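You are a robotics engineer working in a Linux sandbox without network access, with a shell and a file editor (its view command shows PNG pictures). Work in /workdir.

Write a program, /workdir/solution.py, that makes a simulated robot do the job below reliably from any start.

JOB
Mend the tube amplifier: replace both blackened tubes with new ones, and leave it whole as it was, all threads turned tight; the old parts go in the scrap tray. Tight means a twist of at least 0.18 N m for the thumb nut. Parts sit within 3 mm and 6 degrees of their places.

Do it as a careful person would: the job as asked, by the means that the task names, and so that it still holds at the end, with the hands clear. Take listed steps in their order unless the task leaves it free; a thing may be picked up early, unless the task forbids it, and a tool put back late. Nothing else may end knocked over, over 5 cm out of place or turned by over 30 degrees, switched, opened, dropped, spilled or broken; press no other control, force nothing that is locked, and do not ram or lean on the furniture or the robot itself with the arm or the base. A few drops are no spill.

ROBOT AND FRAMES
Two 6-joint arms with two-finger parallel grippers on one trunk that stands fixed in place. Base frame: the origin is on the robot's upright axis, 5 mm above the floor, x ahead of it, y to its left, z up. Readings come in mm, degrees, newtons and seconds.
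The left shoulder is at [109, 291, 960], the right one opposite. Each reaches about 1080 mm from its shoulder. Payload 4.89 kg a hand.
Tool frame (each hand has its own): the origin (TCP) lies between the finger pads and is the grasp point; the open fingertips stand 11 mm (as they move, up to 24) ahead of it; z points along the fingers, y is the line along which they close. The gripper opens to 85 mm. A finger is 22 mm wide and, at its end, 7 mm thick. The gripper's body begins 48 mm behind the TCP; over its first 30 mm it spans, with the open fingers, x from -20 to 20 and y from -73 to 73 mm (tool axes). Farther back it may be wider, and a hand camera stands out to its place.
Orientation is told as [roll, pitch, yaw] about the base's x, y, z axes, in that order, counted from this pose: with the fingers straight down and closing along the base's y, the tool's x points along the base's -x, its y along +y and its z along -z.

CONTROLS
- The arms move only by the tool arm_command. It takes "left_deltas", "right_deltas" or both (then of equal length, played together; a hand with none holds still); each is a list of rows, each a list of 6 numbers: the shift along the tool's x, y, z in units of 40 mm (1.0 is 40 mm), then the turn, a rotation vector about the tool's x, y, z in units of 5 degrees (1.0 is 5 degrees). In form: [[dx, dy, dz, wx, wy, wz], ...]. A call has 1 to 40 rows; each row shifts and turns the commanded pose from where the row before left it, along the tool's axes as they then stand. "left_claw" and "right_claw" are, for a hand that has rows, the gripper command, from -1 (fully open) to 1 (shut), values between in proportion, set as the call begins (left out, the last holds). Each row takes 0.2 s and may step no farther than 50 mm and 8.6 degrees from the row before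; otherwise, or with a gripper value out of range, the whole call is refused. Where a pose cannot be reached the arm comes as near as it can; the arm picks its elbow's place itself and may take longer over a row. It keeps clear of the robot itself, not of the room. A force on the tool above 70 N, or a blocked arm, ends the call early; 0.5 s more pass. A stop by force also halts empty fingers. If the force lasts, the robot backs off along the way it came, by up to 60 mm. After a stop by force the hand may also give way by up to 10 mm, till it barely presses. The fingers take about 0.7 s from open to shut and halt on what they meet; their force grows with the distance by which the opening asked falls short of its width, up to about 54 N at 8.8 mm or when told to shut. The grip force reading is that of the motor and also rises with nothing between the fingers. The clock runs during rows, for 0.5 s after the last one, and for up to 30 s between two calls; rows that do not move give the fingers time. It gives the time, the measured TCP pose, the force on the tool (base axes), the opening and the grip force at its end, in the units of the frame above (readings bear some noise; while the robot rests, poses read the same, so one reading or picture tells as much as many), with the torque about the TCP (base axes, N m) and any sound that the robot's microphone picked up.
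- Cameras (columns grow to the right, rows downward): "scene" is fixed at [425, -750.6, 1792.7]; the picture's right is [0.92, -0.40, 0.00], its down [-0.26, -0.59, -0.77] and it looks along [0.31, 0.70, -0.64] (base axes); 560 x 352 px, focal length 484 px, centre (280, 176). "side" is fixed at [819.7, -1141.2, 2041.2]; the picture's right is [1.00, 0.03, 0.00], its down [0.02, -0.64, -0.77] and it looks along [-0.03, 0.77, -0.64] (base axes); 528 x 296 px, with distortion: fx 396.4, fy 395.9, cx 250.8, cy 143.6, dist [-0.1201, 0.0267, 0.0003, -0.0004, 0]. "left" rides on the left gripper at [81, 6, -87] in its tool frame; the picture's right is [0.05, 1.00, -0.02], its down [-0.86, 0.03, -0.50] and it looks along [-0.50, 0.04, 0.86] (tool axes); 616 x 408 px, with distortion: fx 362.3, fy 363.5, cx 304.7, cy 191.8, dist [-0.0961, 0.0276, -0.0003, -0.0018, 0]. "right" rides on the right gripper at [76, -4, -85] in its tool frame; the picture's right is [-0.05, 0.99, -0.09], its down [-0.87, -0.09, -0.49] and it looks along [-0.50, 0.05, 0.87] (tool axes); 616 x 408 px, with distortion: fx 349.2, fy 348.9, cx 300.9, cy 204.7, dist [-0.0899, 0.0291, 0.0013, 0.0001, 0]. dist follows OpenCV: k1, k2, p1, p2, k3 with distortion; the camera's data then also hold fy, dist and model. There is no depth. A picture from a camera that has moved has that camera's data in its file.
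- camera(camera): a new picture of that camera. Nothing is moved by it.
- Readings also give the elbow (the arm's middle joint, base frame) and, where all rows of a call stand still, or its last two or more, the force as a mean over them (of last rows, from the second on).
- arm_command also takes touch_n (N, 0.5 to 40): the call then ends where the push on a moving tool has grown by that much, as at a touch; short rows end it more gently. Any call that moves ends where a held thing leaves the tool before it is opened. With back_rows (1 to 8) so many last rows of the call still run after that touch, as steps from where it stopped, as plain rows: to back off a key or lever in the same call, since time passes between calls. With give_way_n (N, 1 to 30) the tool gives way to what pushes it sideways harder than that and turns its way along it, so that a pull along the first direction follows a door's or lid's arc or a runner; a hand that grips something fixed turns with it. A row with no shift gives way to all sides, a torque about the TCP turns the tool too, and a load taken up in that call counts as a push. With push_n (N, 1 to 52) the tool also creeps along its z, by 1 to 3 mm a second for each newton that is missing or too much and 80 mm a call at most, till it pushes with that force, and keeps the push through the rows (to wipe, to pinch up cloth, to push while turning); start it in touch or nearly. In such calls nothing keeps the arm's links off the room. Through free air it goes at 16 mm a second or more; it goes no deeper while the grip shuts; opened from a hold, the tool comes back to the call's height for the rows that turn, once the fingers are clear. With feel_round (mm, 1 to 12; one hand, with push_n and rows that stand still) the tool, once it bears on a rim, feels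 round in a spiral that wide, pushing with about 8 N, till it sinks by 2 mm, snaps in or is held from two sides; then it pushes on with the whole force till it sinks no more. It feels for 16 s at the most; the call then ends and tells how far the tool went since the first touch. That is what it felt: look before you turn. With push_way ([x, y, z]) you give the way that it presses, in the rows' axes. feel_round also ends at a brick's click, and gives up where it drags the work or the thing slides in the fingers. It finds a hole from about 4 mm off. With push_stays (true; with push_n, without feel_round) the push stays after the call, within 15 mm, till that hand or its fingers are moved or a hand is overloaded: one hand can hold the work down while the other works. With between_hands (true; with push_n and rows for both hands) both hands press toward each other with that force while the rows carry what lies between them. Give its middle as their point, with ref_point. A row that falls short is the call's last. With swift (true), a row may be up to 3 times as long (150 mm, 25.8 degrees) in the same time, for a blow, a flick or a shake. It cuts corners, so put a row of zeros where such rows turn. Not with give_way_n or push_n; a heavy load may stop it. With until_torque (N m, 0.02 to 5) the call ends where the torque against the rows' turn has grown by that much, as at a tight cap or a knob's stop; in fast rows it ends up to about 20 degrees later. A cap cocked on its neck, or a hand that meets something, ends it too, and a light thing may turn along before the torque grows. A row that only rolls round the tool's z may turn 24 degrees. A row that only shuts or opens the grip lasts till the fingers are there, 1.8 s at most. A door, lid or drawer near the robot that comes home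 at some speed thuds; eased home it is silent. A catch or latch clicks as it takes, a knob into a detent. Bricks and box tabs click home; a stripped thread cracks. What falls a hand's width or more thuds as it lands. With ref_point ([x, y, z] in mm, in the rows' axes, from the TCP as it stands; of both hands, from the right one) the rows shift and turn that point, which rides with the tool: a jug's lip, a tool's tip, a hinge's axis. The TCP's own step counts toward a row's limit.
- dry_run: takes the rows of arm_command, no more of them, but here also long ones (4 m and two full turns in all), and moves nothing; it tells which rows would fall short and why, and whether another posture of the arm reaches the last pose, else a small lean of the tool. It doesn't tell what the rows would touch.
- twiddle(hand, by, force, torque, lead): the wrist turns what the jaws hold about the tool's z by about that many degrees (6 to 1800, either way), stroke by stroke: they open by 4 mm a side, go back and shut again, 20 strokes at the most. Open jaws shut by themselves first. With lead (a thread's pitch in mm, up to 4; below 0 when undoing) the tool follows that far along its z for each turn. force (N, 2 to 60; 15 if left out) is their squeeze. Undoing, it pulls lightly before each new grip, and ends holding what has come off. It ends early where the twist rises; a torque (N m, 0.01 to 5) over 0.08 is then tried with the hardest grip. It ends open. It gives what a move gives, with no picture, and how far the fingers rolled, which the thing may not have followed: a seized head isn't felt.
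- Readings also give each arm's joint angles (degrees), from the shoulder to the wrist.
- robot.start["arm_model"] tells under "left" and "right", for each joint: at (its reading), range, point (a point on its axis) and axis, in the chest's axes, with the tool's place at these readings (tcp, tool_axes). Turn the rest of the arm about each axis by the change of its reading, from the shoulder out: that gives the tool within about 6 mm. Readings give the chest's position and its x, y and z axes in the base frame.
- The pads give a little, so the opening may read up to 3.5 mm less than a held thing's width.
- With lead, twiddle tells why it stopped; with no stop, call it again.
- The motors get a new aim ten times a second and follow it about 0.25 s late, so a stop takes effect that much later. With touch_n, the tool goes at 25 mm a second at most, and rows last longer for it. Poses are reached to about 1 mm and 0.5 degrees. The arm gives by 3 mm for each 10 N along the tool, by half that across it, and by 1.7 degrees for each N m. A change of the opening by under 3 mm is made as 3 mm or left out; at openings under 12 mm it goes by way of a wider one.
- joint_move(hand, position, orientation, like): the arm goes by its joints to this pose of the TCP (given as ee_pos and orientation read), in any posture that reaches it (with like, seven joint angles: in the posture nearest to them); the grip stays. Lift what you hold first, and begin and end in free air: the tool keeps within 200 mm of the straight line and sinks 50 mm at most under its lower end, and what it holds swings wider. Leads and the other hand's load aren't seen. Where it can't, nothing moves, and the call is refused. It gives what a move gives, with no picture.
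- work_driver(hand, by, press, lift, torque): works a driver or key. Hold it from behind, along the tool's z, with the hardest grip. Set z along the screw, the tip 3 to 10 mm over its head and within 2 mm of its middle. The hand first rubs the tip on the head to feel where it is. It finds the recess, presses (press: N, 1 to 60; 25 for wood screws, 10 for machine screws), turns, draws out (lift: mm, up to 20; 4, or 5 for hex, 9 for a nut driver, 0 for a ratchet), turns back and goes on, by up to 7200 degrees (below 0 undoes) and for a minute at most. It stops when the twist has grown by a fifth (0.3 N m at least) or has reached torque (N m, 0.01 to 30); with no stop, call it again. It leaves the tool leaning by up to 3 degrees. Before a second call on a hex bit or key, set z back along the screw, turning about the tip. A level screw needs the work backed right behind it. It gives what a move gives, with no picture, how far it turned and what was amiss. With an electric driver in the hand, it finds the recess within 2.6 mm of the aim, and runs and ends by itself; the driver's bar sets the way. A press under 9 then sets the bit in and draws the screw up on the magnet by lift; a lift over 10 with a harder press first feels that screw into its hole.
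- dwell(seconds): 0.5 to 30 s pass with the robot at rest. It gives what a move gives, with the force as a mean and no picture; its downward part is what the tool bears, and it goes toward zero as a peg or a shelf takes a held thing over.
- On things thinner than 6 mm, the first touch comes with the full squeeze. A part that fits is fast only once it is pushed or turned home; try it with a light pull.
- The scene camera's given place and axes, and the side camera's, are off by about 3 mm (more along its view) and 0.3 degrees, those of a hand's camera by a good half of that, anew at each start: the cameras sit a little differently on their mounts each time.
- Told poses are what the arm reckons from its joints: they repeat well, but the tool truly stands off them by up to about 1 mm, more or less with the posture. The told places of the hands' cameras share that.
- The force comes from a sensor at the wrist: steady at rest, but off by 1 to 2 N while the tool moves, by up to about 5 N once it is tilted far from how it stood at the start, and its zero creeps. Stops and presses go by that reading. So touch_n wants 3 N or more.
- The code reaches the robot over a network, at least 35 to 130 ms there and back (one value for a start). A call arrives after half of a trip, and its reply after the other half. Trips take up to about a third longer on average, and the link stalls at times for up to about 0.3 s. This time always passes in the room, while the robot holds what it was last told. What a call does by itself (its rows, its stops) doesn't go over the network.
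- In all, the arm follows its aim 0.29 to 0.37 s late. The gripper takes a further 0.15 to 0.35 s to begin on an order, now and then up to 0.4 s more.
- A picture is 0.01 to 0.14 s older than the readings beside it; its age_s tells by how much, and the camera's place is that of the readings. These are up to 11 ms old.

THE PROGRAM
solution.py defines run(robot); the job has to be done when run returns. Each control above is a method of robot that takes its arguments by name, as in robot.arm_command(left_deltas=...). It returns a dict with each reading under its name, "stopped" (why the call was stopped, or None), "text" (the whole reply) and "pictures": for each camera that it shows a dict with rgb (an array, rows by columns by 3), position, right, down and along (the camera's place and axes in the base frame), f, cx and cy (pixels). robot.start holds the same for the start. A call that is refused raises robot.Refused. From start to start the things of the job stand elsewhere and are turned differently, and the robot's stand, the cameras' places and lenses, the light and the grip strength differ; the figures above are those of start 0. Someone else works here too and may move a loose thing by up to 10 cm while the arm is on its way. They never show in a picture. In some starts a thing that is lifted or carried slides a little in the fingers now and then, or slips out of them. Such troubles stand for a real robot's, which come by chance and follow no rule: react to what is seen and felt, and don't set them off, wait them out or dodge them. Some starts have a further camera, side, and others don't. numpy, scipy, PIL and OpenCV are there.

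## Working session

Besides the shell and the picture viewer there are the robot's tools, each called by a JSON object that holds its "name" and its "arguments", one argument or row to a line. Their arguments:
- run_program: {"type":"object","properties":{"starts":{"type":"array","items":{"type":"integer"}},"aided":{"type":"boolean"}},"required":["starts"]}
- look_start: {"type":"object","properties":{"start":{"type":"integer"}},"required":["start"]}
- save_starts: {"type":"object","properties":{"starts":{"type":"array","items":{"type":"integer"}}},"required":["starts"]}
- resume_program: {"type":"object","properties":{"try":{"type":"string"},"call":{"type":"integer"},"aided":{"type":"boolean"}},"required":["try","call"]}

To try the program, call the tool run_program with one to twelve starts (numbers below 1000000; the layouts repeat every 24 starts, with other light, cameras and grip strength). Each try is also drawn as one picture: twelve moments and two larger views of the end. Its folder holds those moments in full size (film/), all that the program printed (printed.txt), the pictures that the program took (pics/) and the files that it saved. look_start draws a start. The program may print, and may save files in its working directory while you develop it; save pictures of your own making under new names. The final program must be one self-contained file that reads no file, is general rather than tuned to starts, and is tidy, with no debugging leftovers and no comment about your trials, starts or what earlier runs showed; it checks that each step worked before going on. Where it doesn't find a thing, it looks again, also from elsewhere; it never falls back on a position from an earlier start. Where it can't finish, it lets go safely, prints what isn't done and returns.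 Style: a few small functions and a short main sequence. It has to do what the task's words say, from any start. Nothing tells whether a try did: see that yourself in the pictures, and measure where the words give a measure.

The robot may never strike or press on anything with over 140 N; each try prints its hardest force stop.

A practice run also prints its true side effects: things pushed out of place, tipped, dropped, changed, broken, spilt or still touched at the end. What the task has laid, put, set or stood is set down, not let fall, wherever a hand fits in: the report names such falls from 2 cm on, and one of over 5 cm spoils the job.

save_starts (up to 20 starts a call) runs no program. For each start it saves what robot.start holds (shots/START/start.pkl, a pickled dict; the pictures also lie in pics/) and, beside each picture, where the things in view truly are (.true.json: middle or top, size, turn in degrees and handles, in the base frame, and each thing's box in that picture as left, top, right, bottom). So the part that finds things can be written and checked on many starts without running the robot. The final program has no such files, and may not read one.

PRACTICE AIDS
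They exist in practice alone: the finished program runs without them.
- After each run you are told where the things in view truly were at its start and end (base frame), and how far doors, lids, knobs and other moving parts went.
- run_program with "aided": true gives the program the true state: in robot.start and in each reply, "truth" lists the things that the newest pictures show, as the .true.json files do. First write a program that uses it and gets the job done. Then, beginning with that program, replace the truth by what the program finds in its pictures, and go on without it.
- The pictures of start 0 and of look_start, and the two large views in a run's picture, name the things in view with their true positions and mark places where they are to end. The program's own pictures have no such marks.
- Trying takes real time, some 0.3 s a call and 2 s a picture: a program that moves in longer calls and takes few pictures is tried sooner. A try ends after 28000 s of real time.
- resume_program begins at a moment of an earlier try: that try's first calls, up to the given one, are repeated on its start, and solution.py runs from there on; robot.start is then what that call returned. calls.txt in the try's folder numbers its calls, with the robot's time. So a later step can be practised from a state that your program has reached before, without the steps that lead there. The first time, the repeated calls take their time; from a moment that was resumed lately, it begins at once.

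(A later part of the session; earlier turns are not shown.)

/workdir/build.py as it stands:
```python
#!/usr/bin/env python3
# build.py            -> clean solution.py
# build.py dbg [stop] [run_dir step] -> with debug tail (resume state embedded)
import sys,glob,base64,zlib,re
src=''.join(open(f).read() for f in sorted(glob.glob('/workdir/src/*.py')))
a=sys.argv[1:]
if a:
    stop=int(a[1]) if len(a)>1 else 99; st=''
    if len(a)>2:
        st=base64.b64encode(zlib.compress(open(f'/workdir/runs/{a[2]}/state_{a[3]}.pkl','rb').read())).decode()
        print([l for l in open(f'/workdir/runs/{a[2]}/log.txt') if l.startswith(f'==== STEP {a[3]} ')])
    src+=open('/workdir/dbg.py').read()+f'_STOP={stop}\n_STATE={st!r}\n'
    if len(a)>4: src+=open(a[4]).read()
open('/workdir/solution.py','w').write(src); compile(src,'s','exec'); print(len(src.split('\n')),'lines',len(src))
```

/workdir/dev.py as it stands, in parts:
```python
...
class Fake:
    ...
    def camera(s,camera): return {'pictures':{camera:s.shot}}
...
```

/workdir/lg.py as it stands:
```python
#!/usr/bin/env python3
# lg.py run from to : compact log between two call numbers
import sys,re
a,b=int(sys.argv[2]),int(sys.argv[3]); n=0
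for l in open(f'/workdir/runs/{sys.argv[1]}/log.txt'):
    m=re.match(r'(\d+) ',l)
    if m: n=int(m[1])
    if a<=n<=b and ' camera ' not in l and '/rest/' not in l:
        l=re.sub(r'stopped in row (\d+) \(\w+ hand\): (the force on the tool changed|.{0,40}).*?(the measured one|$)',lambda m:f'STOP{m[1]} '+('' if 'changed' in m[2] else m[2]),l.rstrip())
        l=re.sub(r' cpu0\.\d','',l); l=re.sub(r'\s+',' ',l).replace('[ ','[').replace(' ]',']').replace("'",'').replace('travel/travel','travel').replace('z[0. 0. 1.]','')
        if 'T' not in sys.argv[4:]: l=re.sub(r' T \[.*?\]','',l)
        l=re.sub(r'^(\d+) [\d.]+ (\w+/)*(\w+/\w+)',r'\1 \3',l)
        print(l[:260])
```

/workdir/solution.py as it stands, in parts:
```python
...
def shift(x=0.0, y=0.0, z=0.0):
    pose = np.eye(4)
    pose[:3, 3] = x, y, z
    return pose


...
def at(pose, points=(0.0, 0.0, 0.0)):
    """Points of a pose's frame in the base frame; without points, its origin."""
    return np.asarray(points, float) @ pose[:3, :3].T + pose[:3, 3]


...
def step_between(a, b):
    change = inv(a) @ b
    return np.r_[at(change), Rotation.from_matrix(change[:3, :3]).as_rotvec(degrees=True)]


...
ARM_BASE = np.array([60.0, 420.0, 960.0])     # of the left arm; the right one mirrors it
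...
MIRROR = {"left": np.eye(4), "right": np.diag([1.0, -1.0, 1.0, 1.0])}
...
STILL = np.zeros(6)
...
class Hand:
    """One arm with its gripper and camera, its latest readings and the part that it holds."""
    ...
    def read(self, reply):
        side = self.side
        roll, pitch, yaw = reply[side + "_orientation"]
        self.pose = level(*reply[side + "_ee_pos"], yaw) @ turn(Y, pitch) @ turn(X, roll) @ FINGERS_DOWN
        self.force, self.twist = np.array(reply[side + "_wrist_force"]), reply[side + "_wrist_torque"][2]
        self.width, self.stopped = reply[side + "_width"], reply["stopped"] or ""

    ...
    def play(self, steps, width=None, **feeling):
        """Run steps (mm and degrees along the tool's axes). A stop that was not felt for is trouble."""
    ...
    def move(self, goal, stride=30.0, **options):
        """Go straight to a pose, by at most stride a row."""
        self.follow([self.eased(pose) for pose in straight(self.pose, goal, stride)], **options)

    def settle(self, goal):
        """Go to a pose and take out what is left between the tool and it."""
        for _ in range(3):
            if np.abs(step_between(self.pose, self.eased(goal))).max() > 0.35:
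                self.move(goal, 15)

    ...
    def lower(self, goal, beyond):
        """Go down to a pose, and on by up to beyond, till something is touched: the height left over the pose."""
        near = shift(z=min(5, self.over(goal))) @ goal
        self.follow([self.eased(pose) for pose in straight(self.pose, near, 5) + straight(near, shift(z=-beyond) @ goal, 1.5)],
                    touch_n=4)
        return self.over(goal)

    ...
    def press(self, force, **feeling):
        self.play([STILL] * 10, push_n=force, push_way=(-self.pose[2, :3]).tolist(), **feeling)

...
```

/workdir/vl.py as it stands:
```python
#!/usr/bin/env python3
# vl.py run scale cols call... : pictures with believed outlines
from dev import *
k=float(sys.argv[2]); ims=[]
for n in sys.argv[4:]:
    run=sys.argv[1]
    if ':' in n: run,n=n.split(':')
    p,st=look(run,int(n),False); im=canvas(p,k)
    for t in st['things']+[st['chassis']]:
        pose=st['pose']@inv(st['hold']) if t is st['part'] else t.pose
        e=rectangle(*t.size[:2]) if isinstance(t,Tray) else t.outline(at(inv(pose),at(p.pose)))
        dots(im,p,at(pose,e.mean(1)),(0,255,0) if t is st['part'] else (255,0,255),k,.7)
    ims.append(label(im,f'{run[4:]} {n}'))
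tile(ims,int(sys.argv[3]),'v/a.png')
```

```bash
cd /workdir && grep -h -B1 "swift" runs/0{19,20,24}*/log.txt | grep -v "^--" | sed -E 's/ +/ /g; s/^([0-9]+) ([0-9.]+) [a-z\/]+/\1 \2/' | cut -c1-150; ./lg.py 024_start35 186 206 | cut -c1-200; ./lg.py 024_start35 400 440 | cut -c1-200 | grep "plan\|STEP"
```

```text
170 373.9 l 1 W0.0 -> [853. 223.5 870.9] [ -0.4 -39.9 106.4] F [-1.2 -0.2 0.5] T [-0.01, -0.1, -0.08] w 28.8 g 51.7 
171 375.2 l 2 {'swift': True} -> [851.9 223.1 941. ] [ -4.5 -38. 108.9] F [-1.2 -0.4 -0.2] T [0.07, -0.09, -0.07] w 28.8 g 51.6 pop
192 417.9 l 1 W0.0 -> [835.6 275.4 867.8] [ -0.1 -30. 86.9] F [-0.8 0.1 0.9] T [-0.05, -0.04, 0.0] w 28.4 g 51.7 
193 419.2 l 2 {'swift': True} -> [835.9 275.4 937.6] [ -0.1 -30. 86.9] F [ 0.1 -0.1 0.8] T [-0.05, 0.06, 0.04] w 28.4 g 51.5 pop
149 331.2 l 1 W0.0 -> [759.8 206.1 872.4] [ 0.2 -59.7 91.2] F [-0.8 -4. -0.2] T [0.12, -0.11, -0.1] w 28.9 g 65.5 
150 332.3 l 2 {'swift': True} -> [760.2 207. 942.3] [ 0.1 -59.7 91.3] F [-0.7 -1.3 -0.9] T [0.15, -0.1, -0.04] w 28.9 g 65.3 pop
172 370.0 l 1 W0.0 -> [755.8 264.2 877.8] [ -0.5 -29.9 71.3] F [-0.6 -0.4 0.3] T [0.07, -0.07, 0.02] w 28.9 g 64.6 
173 371.2 l 2 {'swift': True} -> [755.9 264.4 947.8] [ -0.5 -29.9 71.3] F [ 0.2 -1.1 -1.5] T [0.22, -0.01, 0.06] w 28.9 g 65.0 pop
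168 387.8 l 1 W0.0 -> [535.9 711.2 859.7] [ 0. -50.4 134.4] F [-0.5 1.2 -1.8] T [0.04, 0.13, -0.01] w 27.5 g 77.7 
169 388.9 l 2 {'swift': True} -> [535.3 711.3 929.1] [ 0. -50.4 134.4] F [ 0.2 1.2 -2. ] T [-0.01, 0.16, 0.03] w 27.5 g 76.4 pop
190 429.2 l 1 W0.0 -> [484.8 762.5 861.8] [ 0. -40. -45.5] F [ 0.1 -1.3 0.7] T [0.25, 0.05, 0.18] w 27.5 g 76.0 
191 430.4 l 2 {'swift': True} -> [484.2 761.8 931.6] [ 0. -40. -45.5] F [-0.7 -1.7 -0.3] T [0.26, -0.04, 0.21] w 27.5 g 76.1 pop
141 321.6 l 1 W0.0 -> [818.2 299.9 876.5] [ 0. -60. 74.4] F [-0.9 1.3 0.9] T [-0.24, 0.17, 0.35] w 29.2 g 35.2 
142 322.8 l 2 {'swift': True} -> [818.5 299.5 946.8] [ 0. -60. 74.4] F [ 3.6 1.6 -0.5] T [-0.21, 0.23, 0.38] w 29.2 g 34.8 pop
165 366.3 l 1 W0.0 -> [837.8 371.9 885.8] [ 0.4 -40.1 -106. ] F [-2.4 -1.7 -0.7] T [0.05, -0.25, 0.16] w 29.2 g 34.5 
166 367.5 l 2 {'swift': True} -> [838.3 371.3 956.4] [ 0.4 -40.1 -106. ] F [-2.3 -1.4 -2. ] T [0.03, -0.26, 0.11] w 29.2 g 34.7 pop
147 328.1 r 1 W0.0 -> [840.4 51.1 860.7] [ -0.4 -59.9 67. ] F [ 2.9 -0.1 0.7] T [-0.19, -0.14, -0.19] w 27.5 g 32.1 
148 329.2 r 2 {'swift': True} -> [839.6 50.9 931.3] [ -0.4 -59.9 67. ] F [-0.6 1. 0. ] T [-0.22, -0.15, -0.18] w 27.5 g 32.6 pop
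173 379.8 r 1 W0.0 -> [859.7 103.2 868.3] [ -0.7 -30.1 47.1] F [ 4.2 -0.8 1.3] T [-0.08, -0.09, -0.03] w 27.5 g 32.3 
174 380.9 r 2 {'swift': True} -> [858.9 103.5 938.3] [ -0.6 -30.1 47.1] F [-0.7 -0.3 -0.9] T [0.0, -0.15, -0.03] w 27.5 g 32.3 pop
162 371.1 l 1 W0.0 -> [875.3 150. 872.6] [ 0.3 -30.1 -75.5] F [ 0.1 -0.1 -0.3] T [0.05, -0.02, 0.04] w 29.7 g 51.7 
163 372.3 l 2 {'swift': True} -> [875.6 149.6 942.8] [ 0.4 -30.1 -75.5] F [ 0.4 -0.4 -1.5] T [0.01, 0.0, 0.01] w 29.7 g 52.8 pop
185 420.9 l 1 W0.0 -> [863. 188.1 872.9] [ -0.2 -30. 84.9] F [0.7 0.1 0.2] T [-0.05, 0.07, 0.01] w 29.7 g 52.4 
186 422.0 l 2 {'swift': True} -> [863.6 188.2 942.7] [ -0.3 -30. 85. ] F [ 0.3 0.3 -0.1] T [-0.11, 0.01, -0.02] w 29.7 g 52.2 pop
149 333.8 l 1 W14.3 -> [764.4 286.5 871.2] [ 0. -59.7 91. ] F [ 1.8 -1.9 0.7] T [0.09, 0.15, 0.09] w 28.8 g 73.2 
150 334.9 l 2 {'swift': True} -> [764.6 285.7 941.3] [ -0.1 -59.7 91. ] F [ 2.3 -2.5 -0.8] T [0.2, 0.18, 0.13] w 28.8 g 72.7 pop
173 374.4 l 1 W14.3 -> [761.3 344.9 876.4] [ 0.4 -30. 71. ] F [ 1.3 -1. -0.2] T [0.1, 0.17, 0.05] w 29.2 g 72.8 
174 375.5 l 2 {'swift': True} -> [760.9 344.4 946.5] [ 0.4 -29.9 71. ] F [ 1.3 -1. -1. ] T [0.14, 0.16, 0.04] w 29.2 g 72.7 pop
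166 363.2 l 1 W14.1 -> [769.7 212.8 861.8] [ -0.5 -59.7 92.2] F [0.1 0. 2.7] T [-0.31, 0.09, 0.02] w 28.8 g 47.4 
167 364.2 l 2 {'swift': True} -> [769.7 212.7 931.8] [ -0.6 -59.7 92.3] F [-0.8 0.8 0.9] T [-0.25, 0.03, -0.04] w 28.8 g 47.6 pop
187 401.1 l 1 W14.1 -> [764.9 271.1 867.1] [ -0.1 -30.2 72. ] F [ 0. -0.8 1.3] T [0.01, 0.09, 0.05] w 28.8 g 47.7 
188 402.1 l 2 {'swift': True} -> [765.6 271. 936.5] [ -0.1 -30.2 72. ] F [-0.8 -1.3 -0.2] T [0.1, -0.04, -0.03] w 28.8 g 47.6 pop
157 363.1 l 1 W14.0 -> [898.8 225.1 874.6] [ -0.4 -59.7 77.1] F [ 2.6 -0.3 1.8] T [-0.18, 0.21, 0.3] w 28.8 g 58.1 
158 364.3 l 2 {'swift': True} -> [898.7 225. 945.1] [ -0.3 -59.7 77. ] F [2.9 0. 1.7] T [-0.25, 0.24, 0.3] w 28.8 g 58.2 pop
181 410.2 l 1 W14.0 -> [916.5 298.3 879.7] [ -0.1 -40.1 -103.1] F [-2.1 2.7 5.4] T [-0.15, -0.04, 0.11] w 28.8 g 57.3 
182 411.4 l 2 {'swift': True} -> [917. 297.2 947.3] [ -0.1 -40.1 -103.1] F [-1.3 -0.3 -1.7] T [-0.08, -0.12, 0.13] w 28.8 g 56.4 pop
146 332.5 r 1 W12.5 -> [870.9 42.2 863.9] [ -0.4 -60.2 86.9] F [-3. 1.4 2.3] T [-0.56, -0.02, 0.14] w 27.4 g 30.6 
147 333.7 r 2 {'swift': True} -> [872.1 42. 934.1] [ -0.5 -60.1 86.8] F [1.6 3.2 1.9] T [-0.55, -0.02, 0.13] w 27.4 g 30.9 pop
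171 383.2 l 1 W12.5 -> [876.2 115.1 868.5] [ 0. -40.4 -94.2] F [ 0. -0.4 0.5] T [0.11, 0.05, -0.08] w 27.4 g 30.1 
172 384.4 l 2 {'swift': True} -> [876.3 114.8 938.8] [ 0. -40.3 -94.1] F [ 0.8 -0.3 -0.4] T [0.06, 0.12, -0.15] w 27.4 g 30.2 pop
160 350.8 l 1 W14.5 -> [871.5 324.8 877.1] [ -0.1 -60.1 64.9] F [ 0.7 2.5 -1.2] T [-0.08, 0.07, 0.0] w 29.0 g 40.4 
161 351.9 l 2 {'swift': True} -> [871.6 325.1 946.9] [ -0.1 -60. 64.9] F [ 1. 2.9 -1.8] T [-0.09, 0.1, 0.02] w 29.0 g 40.3 pop
184 391.9 l 1 W14.5 -> [894.7 379.4 882.4] [ -0.1 -29.8 45. ] F [-0.3 2. -1. ] T [-0.2, -0.03, -0.08] w 29.7 g 40.3 
185 393.0 l 2 {'swift': True} -> [893.8 379.1 952.6] [ -0.4 -30. 45.1] F [-0.5 1.3 -2.2] T [-0.1, -0.1, -0.05] w 29.7 g 40.7 pop
153 344.9 r 1 W14.6 -> [845.4 117.3 879.7] [ 0.2 -60.3 86.9] F [-0.1 -2.3 2. ] T [-0.06, 0.0, -0.01] w 29.2 g 85.8 
154 346.2 r 2 {'swift': True} -> [845.7 118.2 947.4] [ -0.6 -58.5 87.4] F [ 1.4 -1.7 -19. ] T [-1.0, -0.2, 0.01] w 29.2 g 85.7 
187 travel/call l 15 W85.0 -> [863.9 85.7 985.6] [-0.1 0. 51.3] F [-0.5 0.4 0.2] w 85.1 g 0.0
 refit chassis 0.94 [874.6 80.2 797.] y-3.8 
 refit chassis 0.88 [874.3 80.6 796.9] y-3.7 
 measure_chassis [874.4 80.4 797.2] y-3.7  cpu1.4
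 plan new tube -5.0 right slant 55 take [-17.1 31.7 -77.] put [55. -1.5 -1.1] at [876. 105.2 818.1] y-153.7 
190 travel/call r 19 W35.5 -> [841.8 -168. 842.] [12.2 33.7 101.6] F [-0.7 -0.9 -1.7] w 35.1 g 0.0
 refit new tube 0.80 [843.4 -238.2 754.1] y-85.0 z[-0.07 1. 0.02]
 plan new tube -5.0 right slant 55 take [-17.3 31.1 -76.4] put [55. -1.5 -1.1] at [876. 105.2 818.1] y-153.7 
192 travel/call r 3 W35.5 -> [843. -189.3 806.1] [11.7 33.2 100.8] F [0. -0.9 -2.1] w 35.1 g 0.1
193 lower/call r 24 {touch_n: 4} -> [843.1 -189.1 789.9] [11.8 33.2 100.8] F [-0.9 -0.4 -1.1] w 35.1 g 0.0 STOP5 
## Trying anew, as the fingers meet something on their way to the new tube
194 grip/call r 1 W39.1 -> [843.1 -189.1 790.] [11.8 33.3 100.8] F [-0.8 -0.3 -1.3] w 39.2 g 0.0
195 move/call r 5 -> [843.1 -189. 835.] [11.8 33.3 100.8] F [-0.8 -0.9 -1.9] w 39.2 g 0.1
197 travel/call l 18 W85.0 -> [875.1 100.5 985.8] [-0.1 0. -58.7] F [-0.6 0.3 0.6] w 85.1 g 0.1
199 travel/call l 15 W85.0 -> [864.4 85.9 985.8] [-0.1 0. 51.] F [-0.5 0.7 0.4] w 85.1 g 0.2
 refit chassis 0.94 [874.7 80.5 797.2] y-3.8 
 refit chassis 0.87 [874.1 80.5 797.1] y-3.7 
 measure_chassis [874.5 80.5 797.] y-3.7  cpu1.4
 plan new tube -5.0 right slant 55 take [-17.3 31.1 -76.4] put [55. -1.5 -1.1] at [876.1 105.3 817.9] y-153.7 
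202 travel/call r 19 W35.5 -> [846.6 -169. 840.4] [12.2 32.9 100.6] F [-1.1 -1.2 -1.6] w 35.5 g 0.0
 refit new tube 0.79 [843.4 -238.5 753.8] y-85.5 z[-0.06 1. 0.03]
 plan new tube -4.9 right slant 55 take [-17.1 30.3 -76.5] put [55. -1.5 -1.1] at [876.1 105.3 817.9] y-153.7 
204 travel/call r 3 W35.5 -> [843.6 -189.7 806.3] [11.6 32.4 100.1] F [-1. -0.6 -0.6] w 35.5 g 0.1
205 lower/call r 24 {touch_n: 4} -> [844.1 -189. 787.4] [11.6 32.2 100.1] F [-0.2 -0.6 -1.3] w 35.5 g 0.1 STOP6 
## Trying anew, as the fingers meet something on their way to the new tube
206 grip/call r 1 W39.5 -> [843.1 -189.1 788.2] [11.6 32.5 100.1] F [-0.4 -0.9 0.1] w 39.6 g 0.1
==== STEP 10 mount thumb nut call 402 t 956.6
 plan thumb nut -9.5 left slant 0 take [0.1 0.1 -5.7] put [0. 0. 13.8] at [871. 24.1 908.8] y86.3 
 plan thumb nut -0.7 left slant 0 take [0.1 0.1 -5.7] put [0. -0. -9.7] at [897.8 374.2 760.9] y86.3 
 plan thumb nut -9.5 left slant 0 take [0.1 0.1 0.3] put [0. 0. 13.8] at [871. 24.1 908.8] y86.3 
 plan thumb nut -0.7 left slant 0 take [0.1 0.1 0.3] put [0. -0. -9.7] at [897.8 374.2 760.9] y86.3 
 plan thumb nut -9.5 left slant 0 take [-0.2 -0.1 24.4] put [0. 0. 13.8] at [870.8 23.2 908.9] y86.3 
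 plan thumb nut -0.7 left slant 0 take [-0.2 -0.1 24.4] put [0. -0. -9.8] at [897.8 374.2 761.] y86.3 
 plan thumb nut -9.5 left slant 0 take [-0.2 -0.1 -1.5] put [0. 0. 13.8] at [870.8 23.2 908.9] y86.3 
 plan thumb nut -0.7 left slant 0 take [-0.2 -0.1 -1.5] put [0. -0. -9.8] at [897.8 374.2 761.] y86.3 
```

```bash
cd /workdir && cat > x1.py <<'E'
def run(robot):
    h = Hand.__new__(Hand); h.robot = robot; h.side = 'right'; h.base = at(MIRROR['right'], ARM_BASE); h.read(robot.start)
    home = h.pose.copy()
    def ch():
        return [(x['centre'], x['yaw'], x['tilt']) for x in robot.camera(camera='scene')['truth'] if 'chassis' in x['name'] or 'black' in x['name']]
    def tug(height, pre=0):
        if pre: h.press(pre)
        f0 = h.force[2]
        h.play([step_between(h.pose, shift(z=height) @ h.pose), STILL], swift=True)
        _print('tug', height, pre, f0, at(h.pose), h.force, h.stopped)
        if h.force[2] > -8: _print('POPPED', ch()); return True
        h.move(shift(z=8) @ home, 12); h.lower(home, 15); h.lower(home, 15); h.settle(home); _print('  back', at(h.pose) - at(home), h.force, ch())
    for a in ((35, 30), (50, 30), (70, 30), (85, 0), (100, 0), (120, 0), (149, 0), (149, 40)):
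        if tug(*a): break
E
./build.py dbg && cat x1.py >> solution.py
```

```text
1454 lines 70328
```

{"name": "resume_program", "arguments": {
  "try": "024_start40",
  "call": 153,
  "aided": true
}}

```text
start 40: the program crashed; ended at 413 s after 53 calls; force stops 2, the hardest at 92 N; side effects: wj chassis was pushed out of place; wj burnt is still touched; picture: runs/025_start40/film.png
truly, at the start (base frame, mm): tube cage middle [848.0, 155.0, 864.0], turned -93.0 degrees; red-based tube middle [875.0, 1.0, 774.0], turned 141.0 degrees; red-based tube middle [878.0, -94.0, 774.0], turned -112.0 degrees; thumb nut middle [851.0, 216.0, 924.0], turned -93.0 degrees; thumb nut middle [844.0, 93.0, 924.0], turned -93.0 degrees; blackened tube middle [849.0, 182.0, 856.0], turned -93.0 degrees; blackened tube middle [846.0, 128.0, 856.0], turned -93.0 degrees; scrap tray top [722.0, -39.0, 762.0], turned 51.0 degrees; scrap tray middle [722.0, -39.0, 773.0], turned 51.0 degrees
truly, at the end (base frame, mm): tube retainer middle [853.0, 395.0, 764.0], turned -3.0 degrees; tube cage middle [873.0, 611.0, 803.0], turned -3.0 degrees; red-based tube middle [876.0, 4.0, 774.0], turned 63.0 degrees; red-based tube middle [880.0, -94.0, 774.0], turned -32.0 degrees; thumb nut middle [801.0, 467.0, 765.0], turned -161.0 degrees; thumb nut middle [875.0, 450.0, 765.0], turned -115.0 degrees; blackened tube middle [846.0, 131.0, 916.0], turned -89.0 degrees; blackened tube middle [847.0, 88.0, 948.0], turned -85.0 degrees; scrap tray top [722.0, -39.0, 762.0], turned 51.0 degrees; amplifier chassis middle [840.0, 134.0, 899.0], turned -89.0 degrees; repair board middle [815.0, 187.0, 761.0], turned -101.0 degrees; scrap tray middle [722.0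, -39.0, 773.0], turned 51.0 degrees; amplifier leaflet middle [1225.0, 10.0, 882.0], turned -104.0 degrees
 30 12.5 [844.8 121.  916.6] [ -1.6  -4.2 -13.9] 
  back [-0.2 -0.2  1.7] [ 0.  -7.9 -3.9] [([848.0, 180.0, 857.0], -91.0, 0), ([846.0, 127.0, 858.0], -91.0, 1), ([842.0, 193.0, 845.0], -91.0, 0)]
tug 70 30 12.4 [844.6 119.9 936.9] [ -1.5  -3.6 -13.3] 
  back [-0.4  0.5  0.7] [ 1.9 -5.3 -4.2] [([844.0, 180.0, 856.0], -88.0, 0), ([846.0, 126.0, 856.0], -87.0, 0), ([838.0, 192.0, 844.0], -88.0, 0)]
tug 85 0 -4.2 [844.1 119.5 962.3] [ -0.1  -4.  -15. ] 
  back [ 0.5 -0.1  2.2] [  1.2 -12.2   4.3] [([845.0, 177.0, 856.0], -88.0, 0), ([847.0, 124.0, 856.0], -87.0, 0), ([838.0, 190.0, 844.0], -88.0, 0)]
tug 100 0 4.3 [844.8 125.3 970.1] [  0.1  -3.3 -17.3] 
  back [ 0.5 -0.4  3.6] [ 3.5 -8.4 10.3] [([845.0, 176.0, 856.0], -88.0, 0), ([847.0, 122.0, 856.0], -87.0, 0), ([839.0, 188.0, 844.0], -88.0, 0)]
tug 120 0 10.3 [845.  125.3 989.2] [ -1.   -3.2 -14. ] 
  back [-0.5 -0.8  5.2] [-3.9 -4.  19.6] [([847.0, 173.0, 856.0], -92.0, 0), ([846.0, 119.0, 856.0], -89.0, 0), ([842.0, 186.0, 844.0], -92.0, 0)]
tug 149 0 19.6 [ 845.9  117.4 1002.2] [ -0.1  -2.4 -19.4] stopped in row 2 (right hand): the force on the tool passed its limit at 92 N (the readings are from after the stop); the commanded pose is now the measured one
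Traceback (most recent call last):
  File "solution.py", line 1467, in run
    if tug(*a): break
       ~~~^^^^
  File "solution.py", line 1465, in tug
    h.move(shift(z=8) @ home, 12); h.lower(home, 15); h.lower(home, 15); h.settle(home); _print('  back', at(h.pose) - at(home), h.force, ch())
    ~~~~~~^^^^^^^^^^^^^^^^^^^^^^^
  File "solution.py", line 454, in move
    self.follow([self.eased(pose) for pose in straight(self.pose, goal, stride)], **options)
    ~~~~~~~~~~~^^^^^^^^^^^^^^^^^^^^^^^^^^^^^^^^^^^^^^^^^^^^^^^^^^^^^^^^^^^^^^^^^^^^^^^^^^^^^
  File "solution.py", line 450, in follow
    self.play([step_between(a, b) for a, b in zip([self.pose, *poses], poses)] + [STILL], **options)
    ~~~~~~~~~^^^^^^^^^^^^^^^^^^^^^^^^^^^^^^^^^^^^^^^^^^^^^^^^^^^^^^^^^^^^^^^^^^^^^^^^^^^^^^^^^^^^^^^
  File "solution.py", line 442, in play
    raise Trouble(self.stopped)
<run_path>.Trouble: stopped in row 10 (right hand): the force on the tool passed its limit at 86 N (the readings are from after the stop); the commanded pose is now the measured one
```

```bash
cd /workdir
./lg.py 024_start35 186 300 | cut -c1-200 | grep "lower\|plan\|refit new\|spot" | head -50; grep "spot" runs/024_start35/log.txt | head -8; python vl.py 024_start35 1 2 191 203
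```

```text
 plan new tube -5.0 right slant 55 take [-17.1 31.7 -77.] put [55. -1.5 -1.1] at [876. 105.2 818.1] y-153.7 
 refit new tube 0.80 [843.4 -238.2 754.1] y-85.0 z[-0.07 1. 0.02]
 plan new tube -5.0 right slant 55 take [-17.3 31.1 -76.4] put [55. -1.5 -1.1] at [876. 105.2 818.1] y-153.7 
193 lower/call r 24 {touch_n: 4} -> [843.1 -189.1 789.9] [11.8 33.2 100.8] F [-0.9 -0.4 -1.1] w 35.1 g 0.0 STOP5 
 plan new tube -5.0 right slant 55 take [-17.3 31.1 -76.4] put [55. -1.5 -1.1] at [876.1 105.3 817.9] y-153.7 
 refit new tube 0.79 [843.4 -238.5 753.8] y-85.5 z[-0.06 1. 0.03]
 plan new tube -4.9 right slant 55 take [-17.1 30.3 -76.5] put [55. -1.5 -1.1] at [876.1 105.3 817.9] y-153.7 
205 lower/call r 24 {touch_n: 4} -> [844.1 -189. 787.4] [11.6 32.2 100.1] F [-0.2 -0.6 -1.3] w 35.5 g 0.1 STOP6 
 spot new tube 0.86 [843.3 -241.9 759.5] y95.0 z[-0.07 1. -0.04] cpu2.2
 plan new tube -5.3 left slant 55 take [18.9 -32.6 122.5] put [43.1 38.2 33.4] at [876. 105.3 818.1] y-153.7 
 refit new tube 0.80 [843.8 -238.7 755.2] y97.7 z[-0.07 1. -0.01]
 plan new tube -5.4 right slant 55 take [-18.1 32.6 -75.6] put [55. -1.5 -1.] at [876. 105.3 818.1] y-153.7 
 refit new tube 0.79 [843.6 -238.5 753.7] y-88.5 z[-0.06 1. 0.02]
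 plan new tube -5.4 right slant 55 take [-17.5 31.2 -76.2] put [55. -1.5 -1.] at [876. 105.3 818.1] y-153.7 
223 lower/call r 25 {touch_n: 4} -> [843.7 -188.8 789.8] [11.8 33.2 100.6] F [-0.8 -1.8 -0.1] w 35.5 g 0.0 STOP6 
 spot new tube 0.91 [843.2 -241.9 759.2] y93.0 z[-0.07 1. -0.04] cpu2.2
 plan new tube -5.5 left slant 65 take [22.6 -18.3 121.8] put [53.7 44.4 27.2] at [875.9 105.2 818.2] y-153.7 
 refit new tube 0.81 [844.1 -238.9 754.3] y67.5 z[-0.07 1. -0.]
 plan new tube -5.8 right slant 55 take [-17.7 32.2 -76.1] put [55. -1.5 -1.1] at [875.9 105.2 818.2] y-153.7 
 refit new tube 0.82 [843.2 -238.6 753.7] y-84.3 z[-0.07 1. 0.02]
 plan new tube -5.7 right slant 55 take [-17.2 30.9 -76.6] put [55. -1.5 -1.1] at [875.9 105.2 818.2] y-153.7 
241 lower/call r 24 {touch_n: 4} -> [843.3 -188.7 789.3] [11.6 32.8 100.2] F [-0.7 -0.7 -0.2] w 35.1 g 0.0 STOP6 
 spot new tube 0.74 [843.1 -235.9 756.2] y-85.0 z[-0.07 1. 0.05] cpu2.1
 spot new tube 0.91 [843.5 -242. 759.2] y95.1 z[-0.07 1. -0.03] cpu2.3
 plan new tube -6.1 left slant 55 take [18.6 -32.1 122.4] put [43.1 38.2 33.4] at [876.1 105.1 818.] y-153.8 
 refit new tube 0.78 [843.7 -238.8 755.6] y-90.4 z[-0.07 1. 0.01]
 plan new tube -6.8 left slant 55 take [17.6 -30.4 122.] put [43.1 38.2 33.4] at [876.1 105.1 818.] y-153.8 
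258 lower/call l 24 {touch_n: 4} -> [840.6 -191. 792.1] [-0.3 34.6 94.2] F [0.7 0. 1.4] w 35.5 g 0.1 STOP5 
 spot new tube 0.73 [842.9 -235. 757.2] y-84.9 z[-0.07 1. 0.06] cpu2.1
 spot new tube 0.87 [843.6 -242. 759.1] y95.1 z[-0.07 1. -0.03] cpu2.1
 plan new tube -5.4 left slant 55 take [18.7 -32.1 122.6] put [43.1 38.2 33.4] at [876. 105.3 818.] y-153.7 
 refit new tube 0.80 [843.7 -239. 755.7] y99.6 z[-0.07 1. -0.]
 plan new tube -6.4 left slant 55 take [17.9 -30.9 122.1] put [43.1 38.2 33.4] at [876. 105.3 818.] y-153.7 
274 lower/call l 24 {touch_n: 4} -> [840.6 -190.8 792.9] [-0.1 35.1 94.1] F [0.8 -0.4 1.9] w 35.5 g 0.1 STOP4 
 spot new tube 0.75 [840.8 -237.6 757.8] y-83.8 z[-0.11 0.99 0.06] cpu2.2
 spot new tube 0.74 [843.1 -235.3 756.3] y-85.0 z[-0.07 1. 0.05] cpu2.0
 spot new tube 0.86 [843.6 -241.5 758.9] y95.1 z[-0.07 1. -0.02] cpu2.2
 plan new tube -6.3 left slant 65 take [22.2 -17.5 121.9] put [53.7 44.4 27.2] at [875.9 105.1 817.9] y-153.8 
 refit new tube 0.81 [844.1 -238.9 754.7] y101.9 z[-0.07 1. -0.]
 plan new tube -6.6 left slant 65 take [21.5 -16.7 121.4] put [53.7 44.4 27.2] at [875.9 105.1 817.9] y-153.8 
292 lower/call l 24 {touch_n: 4} -> [838.2 -192.8 769.3] [-11. 24.7 89.6] F [0.4 0. 2.4] w 35.9 g 0.0 STOP15 
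    spot tube stand 0.36 [867.2 182.3 761.1] y84.4 z[0.02 0.03 1.  ] cpu0.6
    spot tube stand 0.34 [868.2 172.3 752.2] y10.5 z[-0.01 -0.    1.  ] cpu0.6
    spot scrap tray 1.00 [749.9 -97.9 779.7] y80.5 z[0. 0. 1.] cpu0.0
    spot new tube 0.86 [ 840.3 -237.5  756.9] y-84.6 z[-0.08  1.    0.01] cpu0.9
    spot new tube 0.65 [837.2 -93.8 760. ] y-176.2 z[1.   0.06 0.  ] cpu0.9
    spot tube stand 0.94 [876.4 -99.  757.6] y-6.5 z[-0.04  0.    1.  ] cpu0.6
    spot scrap tray 1.00 [750.9 -97.4 779.8] y80.8 z[0. 0. 1.] cpu0.0
    spot scrap tray 1.00 [749.7 -97.2 780. ] y80.2 z[0. 0. 1.] cpu0.0
```

View /workdir/v/a.png

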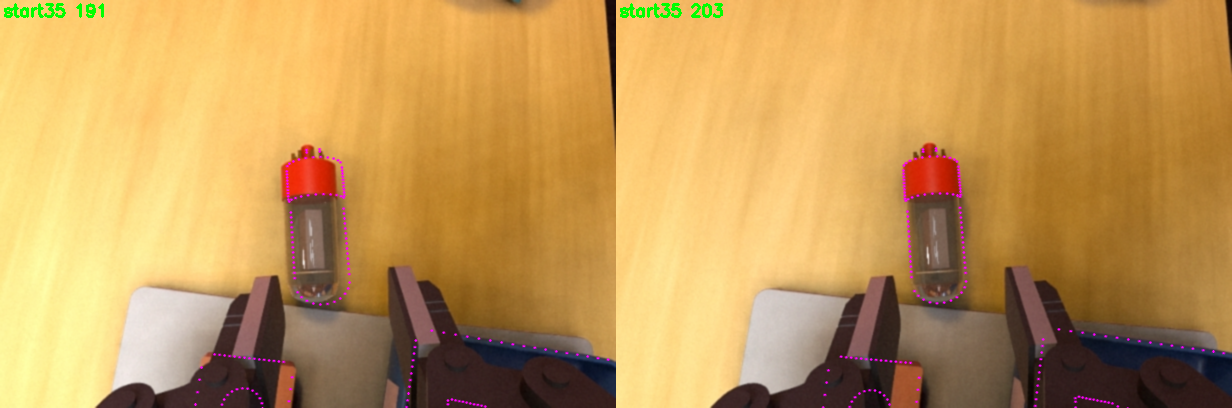

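```bash
cd /workdir && grep -n "camera\|spot" runs/024_start35/log.txt | head -16 | cut -c1-150; grep -h "spot new" runs/0{19,20,24}*/log.txt | awk '{print $4}' | tr '\n' ' '; python vl.py 024_start35 1 2 9 11 13 15; cat dev.py | head -60
```

```text
3:3 seek_amplifier/find_amplifier/view/look camera left
5:5 seek_amplifier/find_amplifier/view/look camera left
7:7 seek_amplifier/find_amplifier/view/look camera left
16:9 survey/look_round/view/look camera left
17:    spot tube stand 0.36 [867.2 182.3 761.1] y84.4 z[0.02 0.03 1.  ] cpu0.6
19:11 survey/look_round/view/look camera left
20:    spot tube stand 0.34 [868.2 172.3 752.2] y10.5 z[-0.01 -0.    1.  ] cpu0.6
23:14 survey/look_round/view/look camera right
24:    spot scrap tray 1.00 [749.9 -97.9 779.7] y80.5 z[0. 0. 1.] cpu0.0
25:    spot new tube 0.86 [ 840.3 -237.5  756.9] y-84.6 z[-0.08  1.    0.01] cpu0.9
26:    spot new tube 0.65 [837.2 -93.8 760. ] y-176.2 z[1.   0.06 0.  ] cpu0.9
27:    spot tube stand 0.94 [876.4 -99.  757.6] y-6.5 z[-0.04  0.    1.  ] cpu0.6
29:16 survey/look_round/view/look camera right
34:19 park/approach/sight/look camera left
72:53 park/put/check_hold/look camera left
79:59 park/put/sight/look camera left
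0.88 0.82 0.68 0.66 0.84 0.73 0.85 0.30 0.77 0.93 0.32 0.66 0.85 0.80 0.93 0.91 0.80 0.87 0.84 0.84 0.81 0.86 0.65 0.86 0.91 0.74 0.91 0.73 0.87 0.75 0.74 0.86 0.56 0.83 0.35 0.35 0.64 0.43 0.86 0.88 0.79 import glob,pickle,json,os,sys
for f in sorted(glob.glob('/workdir/src/[a-y]_*.py')): exec(compile(open(f).read(),f,'exec'))
np.set_printoptions(precision=2,suppress=True,linewidth=170)
def ld(f): return pickle.load(open(f,'rb'))
def shots(): return sorted(map(int,os.listdir('/workdir/shots')))
def canvas(pic,k=2): return cv2.resize(np.clip(pic.rgb,0,255).astype(np.uint8)[:,:,::-1],None,fx=k,fy=k,interpolation=cv2.INTER_CUBIC)
def dots(im,pic,pts,col=(0,255,0),k=2,r=1):
    for u in pic.pixels(np.reshape(pts,(-1,3))):
        if np.abs(u).max()<5000: cv2.circle(im,(int((u[0]+.5)*k*16-8),int((u[1]+.5)*k*16-8)),int(r*16),col,-1,cv2.LINE_AA,4)
def tile(ims,cols,out):
    H=max(i.shape[0] for i in ims);W=max(i.shape[1] for i in ims)
    o=np.zeros((-(-len(ims)//cols)*H,cols*W,3),np.uint8)
    for k,i in enumerate(ims): o[k//cols*H:k//cols*H+i.shape[0],k%cols*W:k%cols*W+i.shape[1]]=i
    cv2.imwrite(out,o)
def tri(obs):
    r=least_squares(lambda p:np.concatenate([pic.pixels(p)-u for pic,u in obs]),[850,250,830.]); return r.x,np.abs(r.fun).max()
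def surveys(): return {int(f.split('start')[1].split('/')[0]):ld(f) for f in sorted(glob.glob('/workdir/runs/*/survey.pkl'),key=lambda f:int(f.split('start')[1].split('/')[0]))}
def label(im,t): cv2.putText(im,str(t),(3,16),0,0.55,(0,255,0),2); return im
class Fake:
    def __init__(s,start): s.start=start
    def camera(s,camera): return {'pictures':{camera:s.shot}}
def hands(s):
    r=Fake(ld(f'/workdir/shots/{s}/start.pkl')); return {k:Hand(r,k) for k in ('left','right')}
def seen(H,shot,width=85.3):
    h=H[shot.get('side','left')]; h.robot.shot=shot; h.width=shot.get('width',width); return h.look()
def canvas(pic,k=2): return cv2.resize(np.clip(np.nan_to_num(pic.rgb,nan=90),0,255).astype(np.uint8)[:,:,::-1],None,fx=k,fy=k,interpolation=cv2.INTER_CUBIC if k>1 else cv2.INTER_AREA)
def drawn(pic,part,pose,half=60,size=240,text=''):
    k=size/(2*half/pic.pitch(at(pose))); im=canvas(pic,k)
    o=at(pose,part.outline(at(inv(pose),at(pic.pose)))); dots(im,pic,o.mean(1),k=k)
    return label(cv2.getRectSubPix(im,(size,size),tuple(map(float,pic.pixels(o.mean((0,1)))*k))),text)
class _U(pickle.Unpickler):
    def persistent_load(s,i): return None if i=='@robot' else globals().get(i)
def uld(f): return _U(open(f,'rb')).load()
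def shot_of(f):
    d=json.load(open(f[:-4]+'.json')); d['rgb']=cv2.imread(f)[:,:,::-1].copy(); return d
def looks(run):
    """call number -> (file of picture, file of state)"""
    r=glob.glob(f'/workdir/runs/{run}')[0]; L=sorted(glob.glob(r+'/look_*.pkl'),key=lambda f:int(f.split('_')[-1][:-4]))
    P=sorted([f for f in glob.glob(r+'/pics/*.png') if f.endswith(('left.png','right.png'))],key=lambda f:int(os.path.basename(f).split('_')[0]))
    return {int(l.split('_')[-1][:-4]):(p,l) for p,l in zip(P[::-1],L[::-1])}
def look(run,n,blot=True):
    p,l=looks(run)[n]; st=uld(l); pic=Picture(shot_of(p)); pic.pose=st['pose']@st['mount']
    if blot: pic.blot(placed(st['pose'],finger_balls(st['width'])))
    return pic,stTraceback (most recent call last):
  File "/workdir/vl.py", line 8, in <module>
    p,st=look(run,int(n),False); im=canvas(p,k)
         ~~~~^^^^^^^^^^^^^^^^^^
  File "/workdir/dev.py", line 42, in look
    p,l=looks(run)[n]; st=uld(l); pic=Picture(shot_of(p)); pic.pose=st['pose']@st['mount']
        ~~~~~~~~~~^^^
KeyError: 13
```

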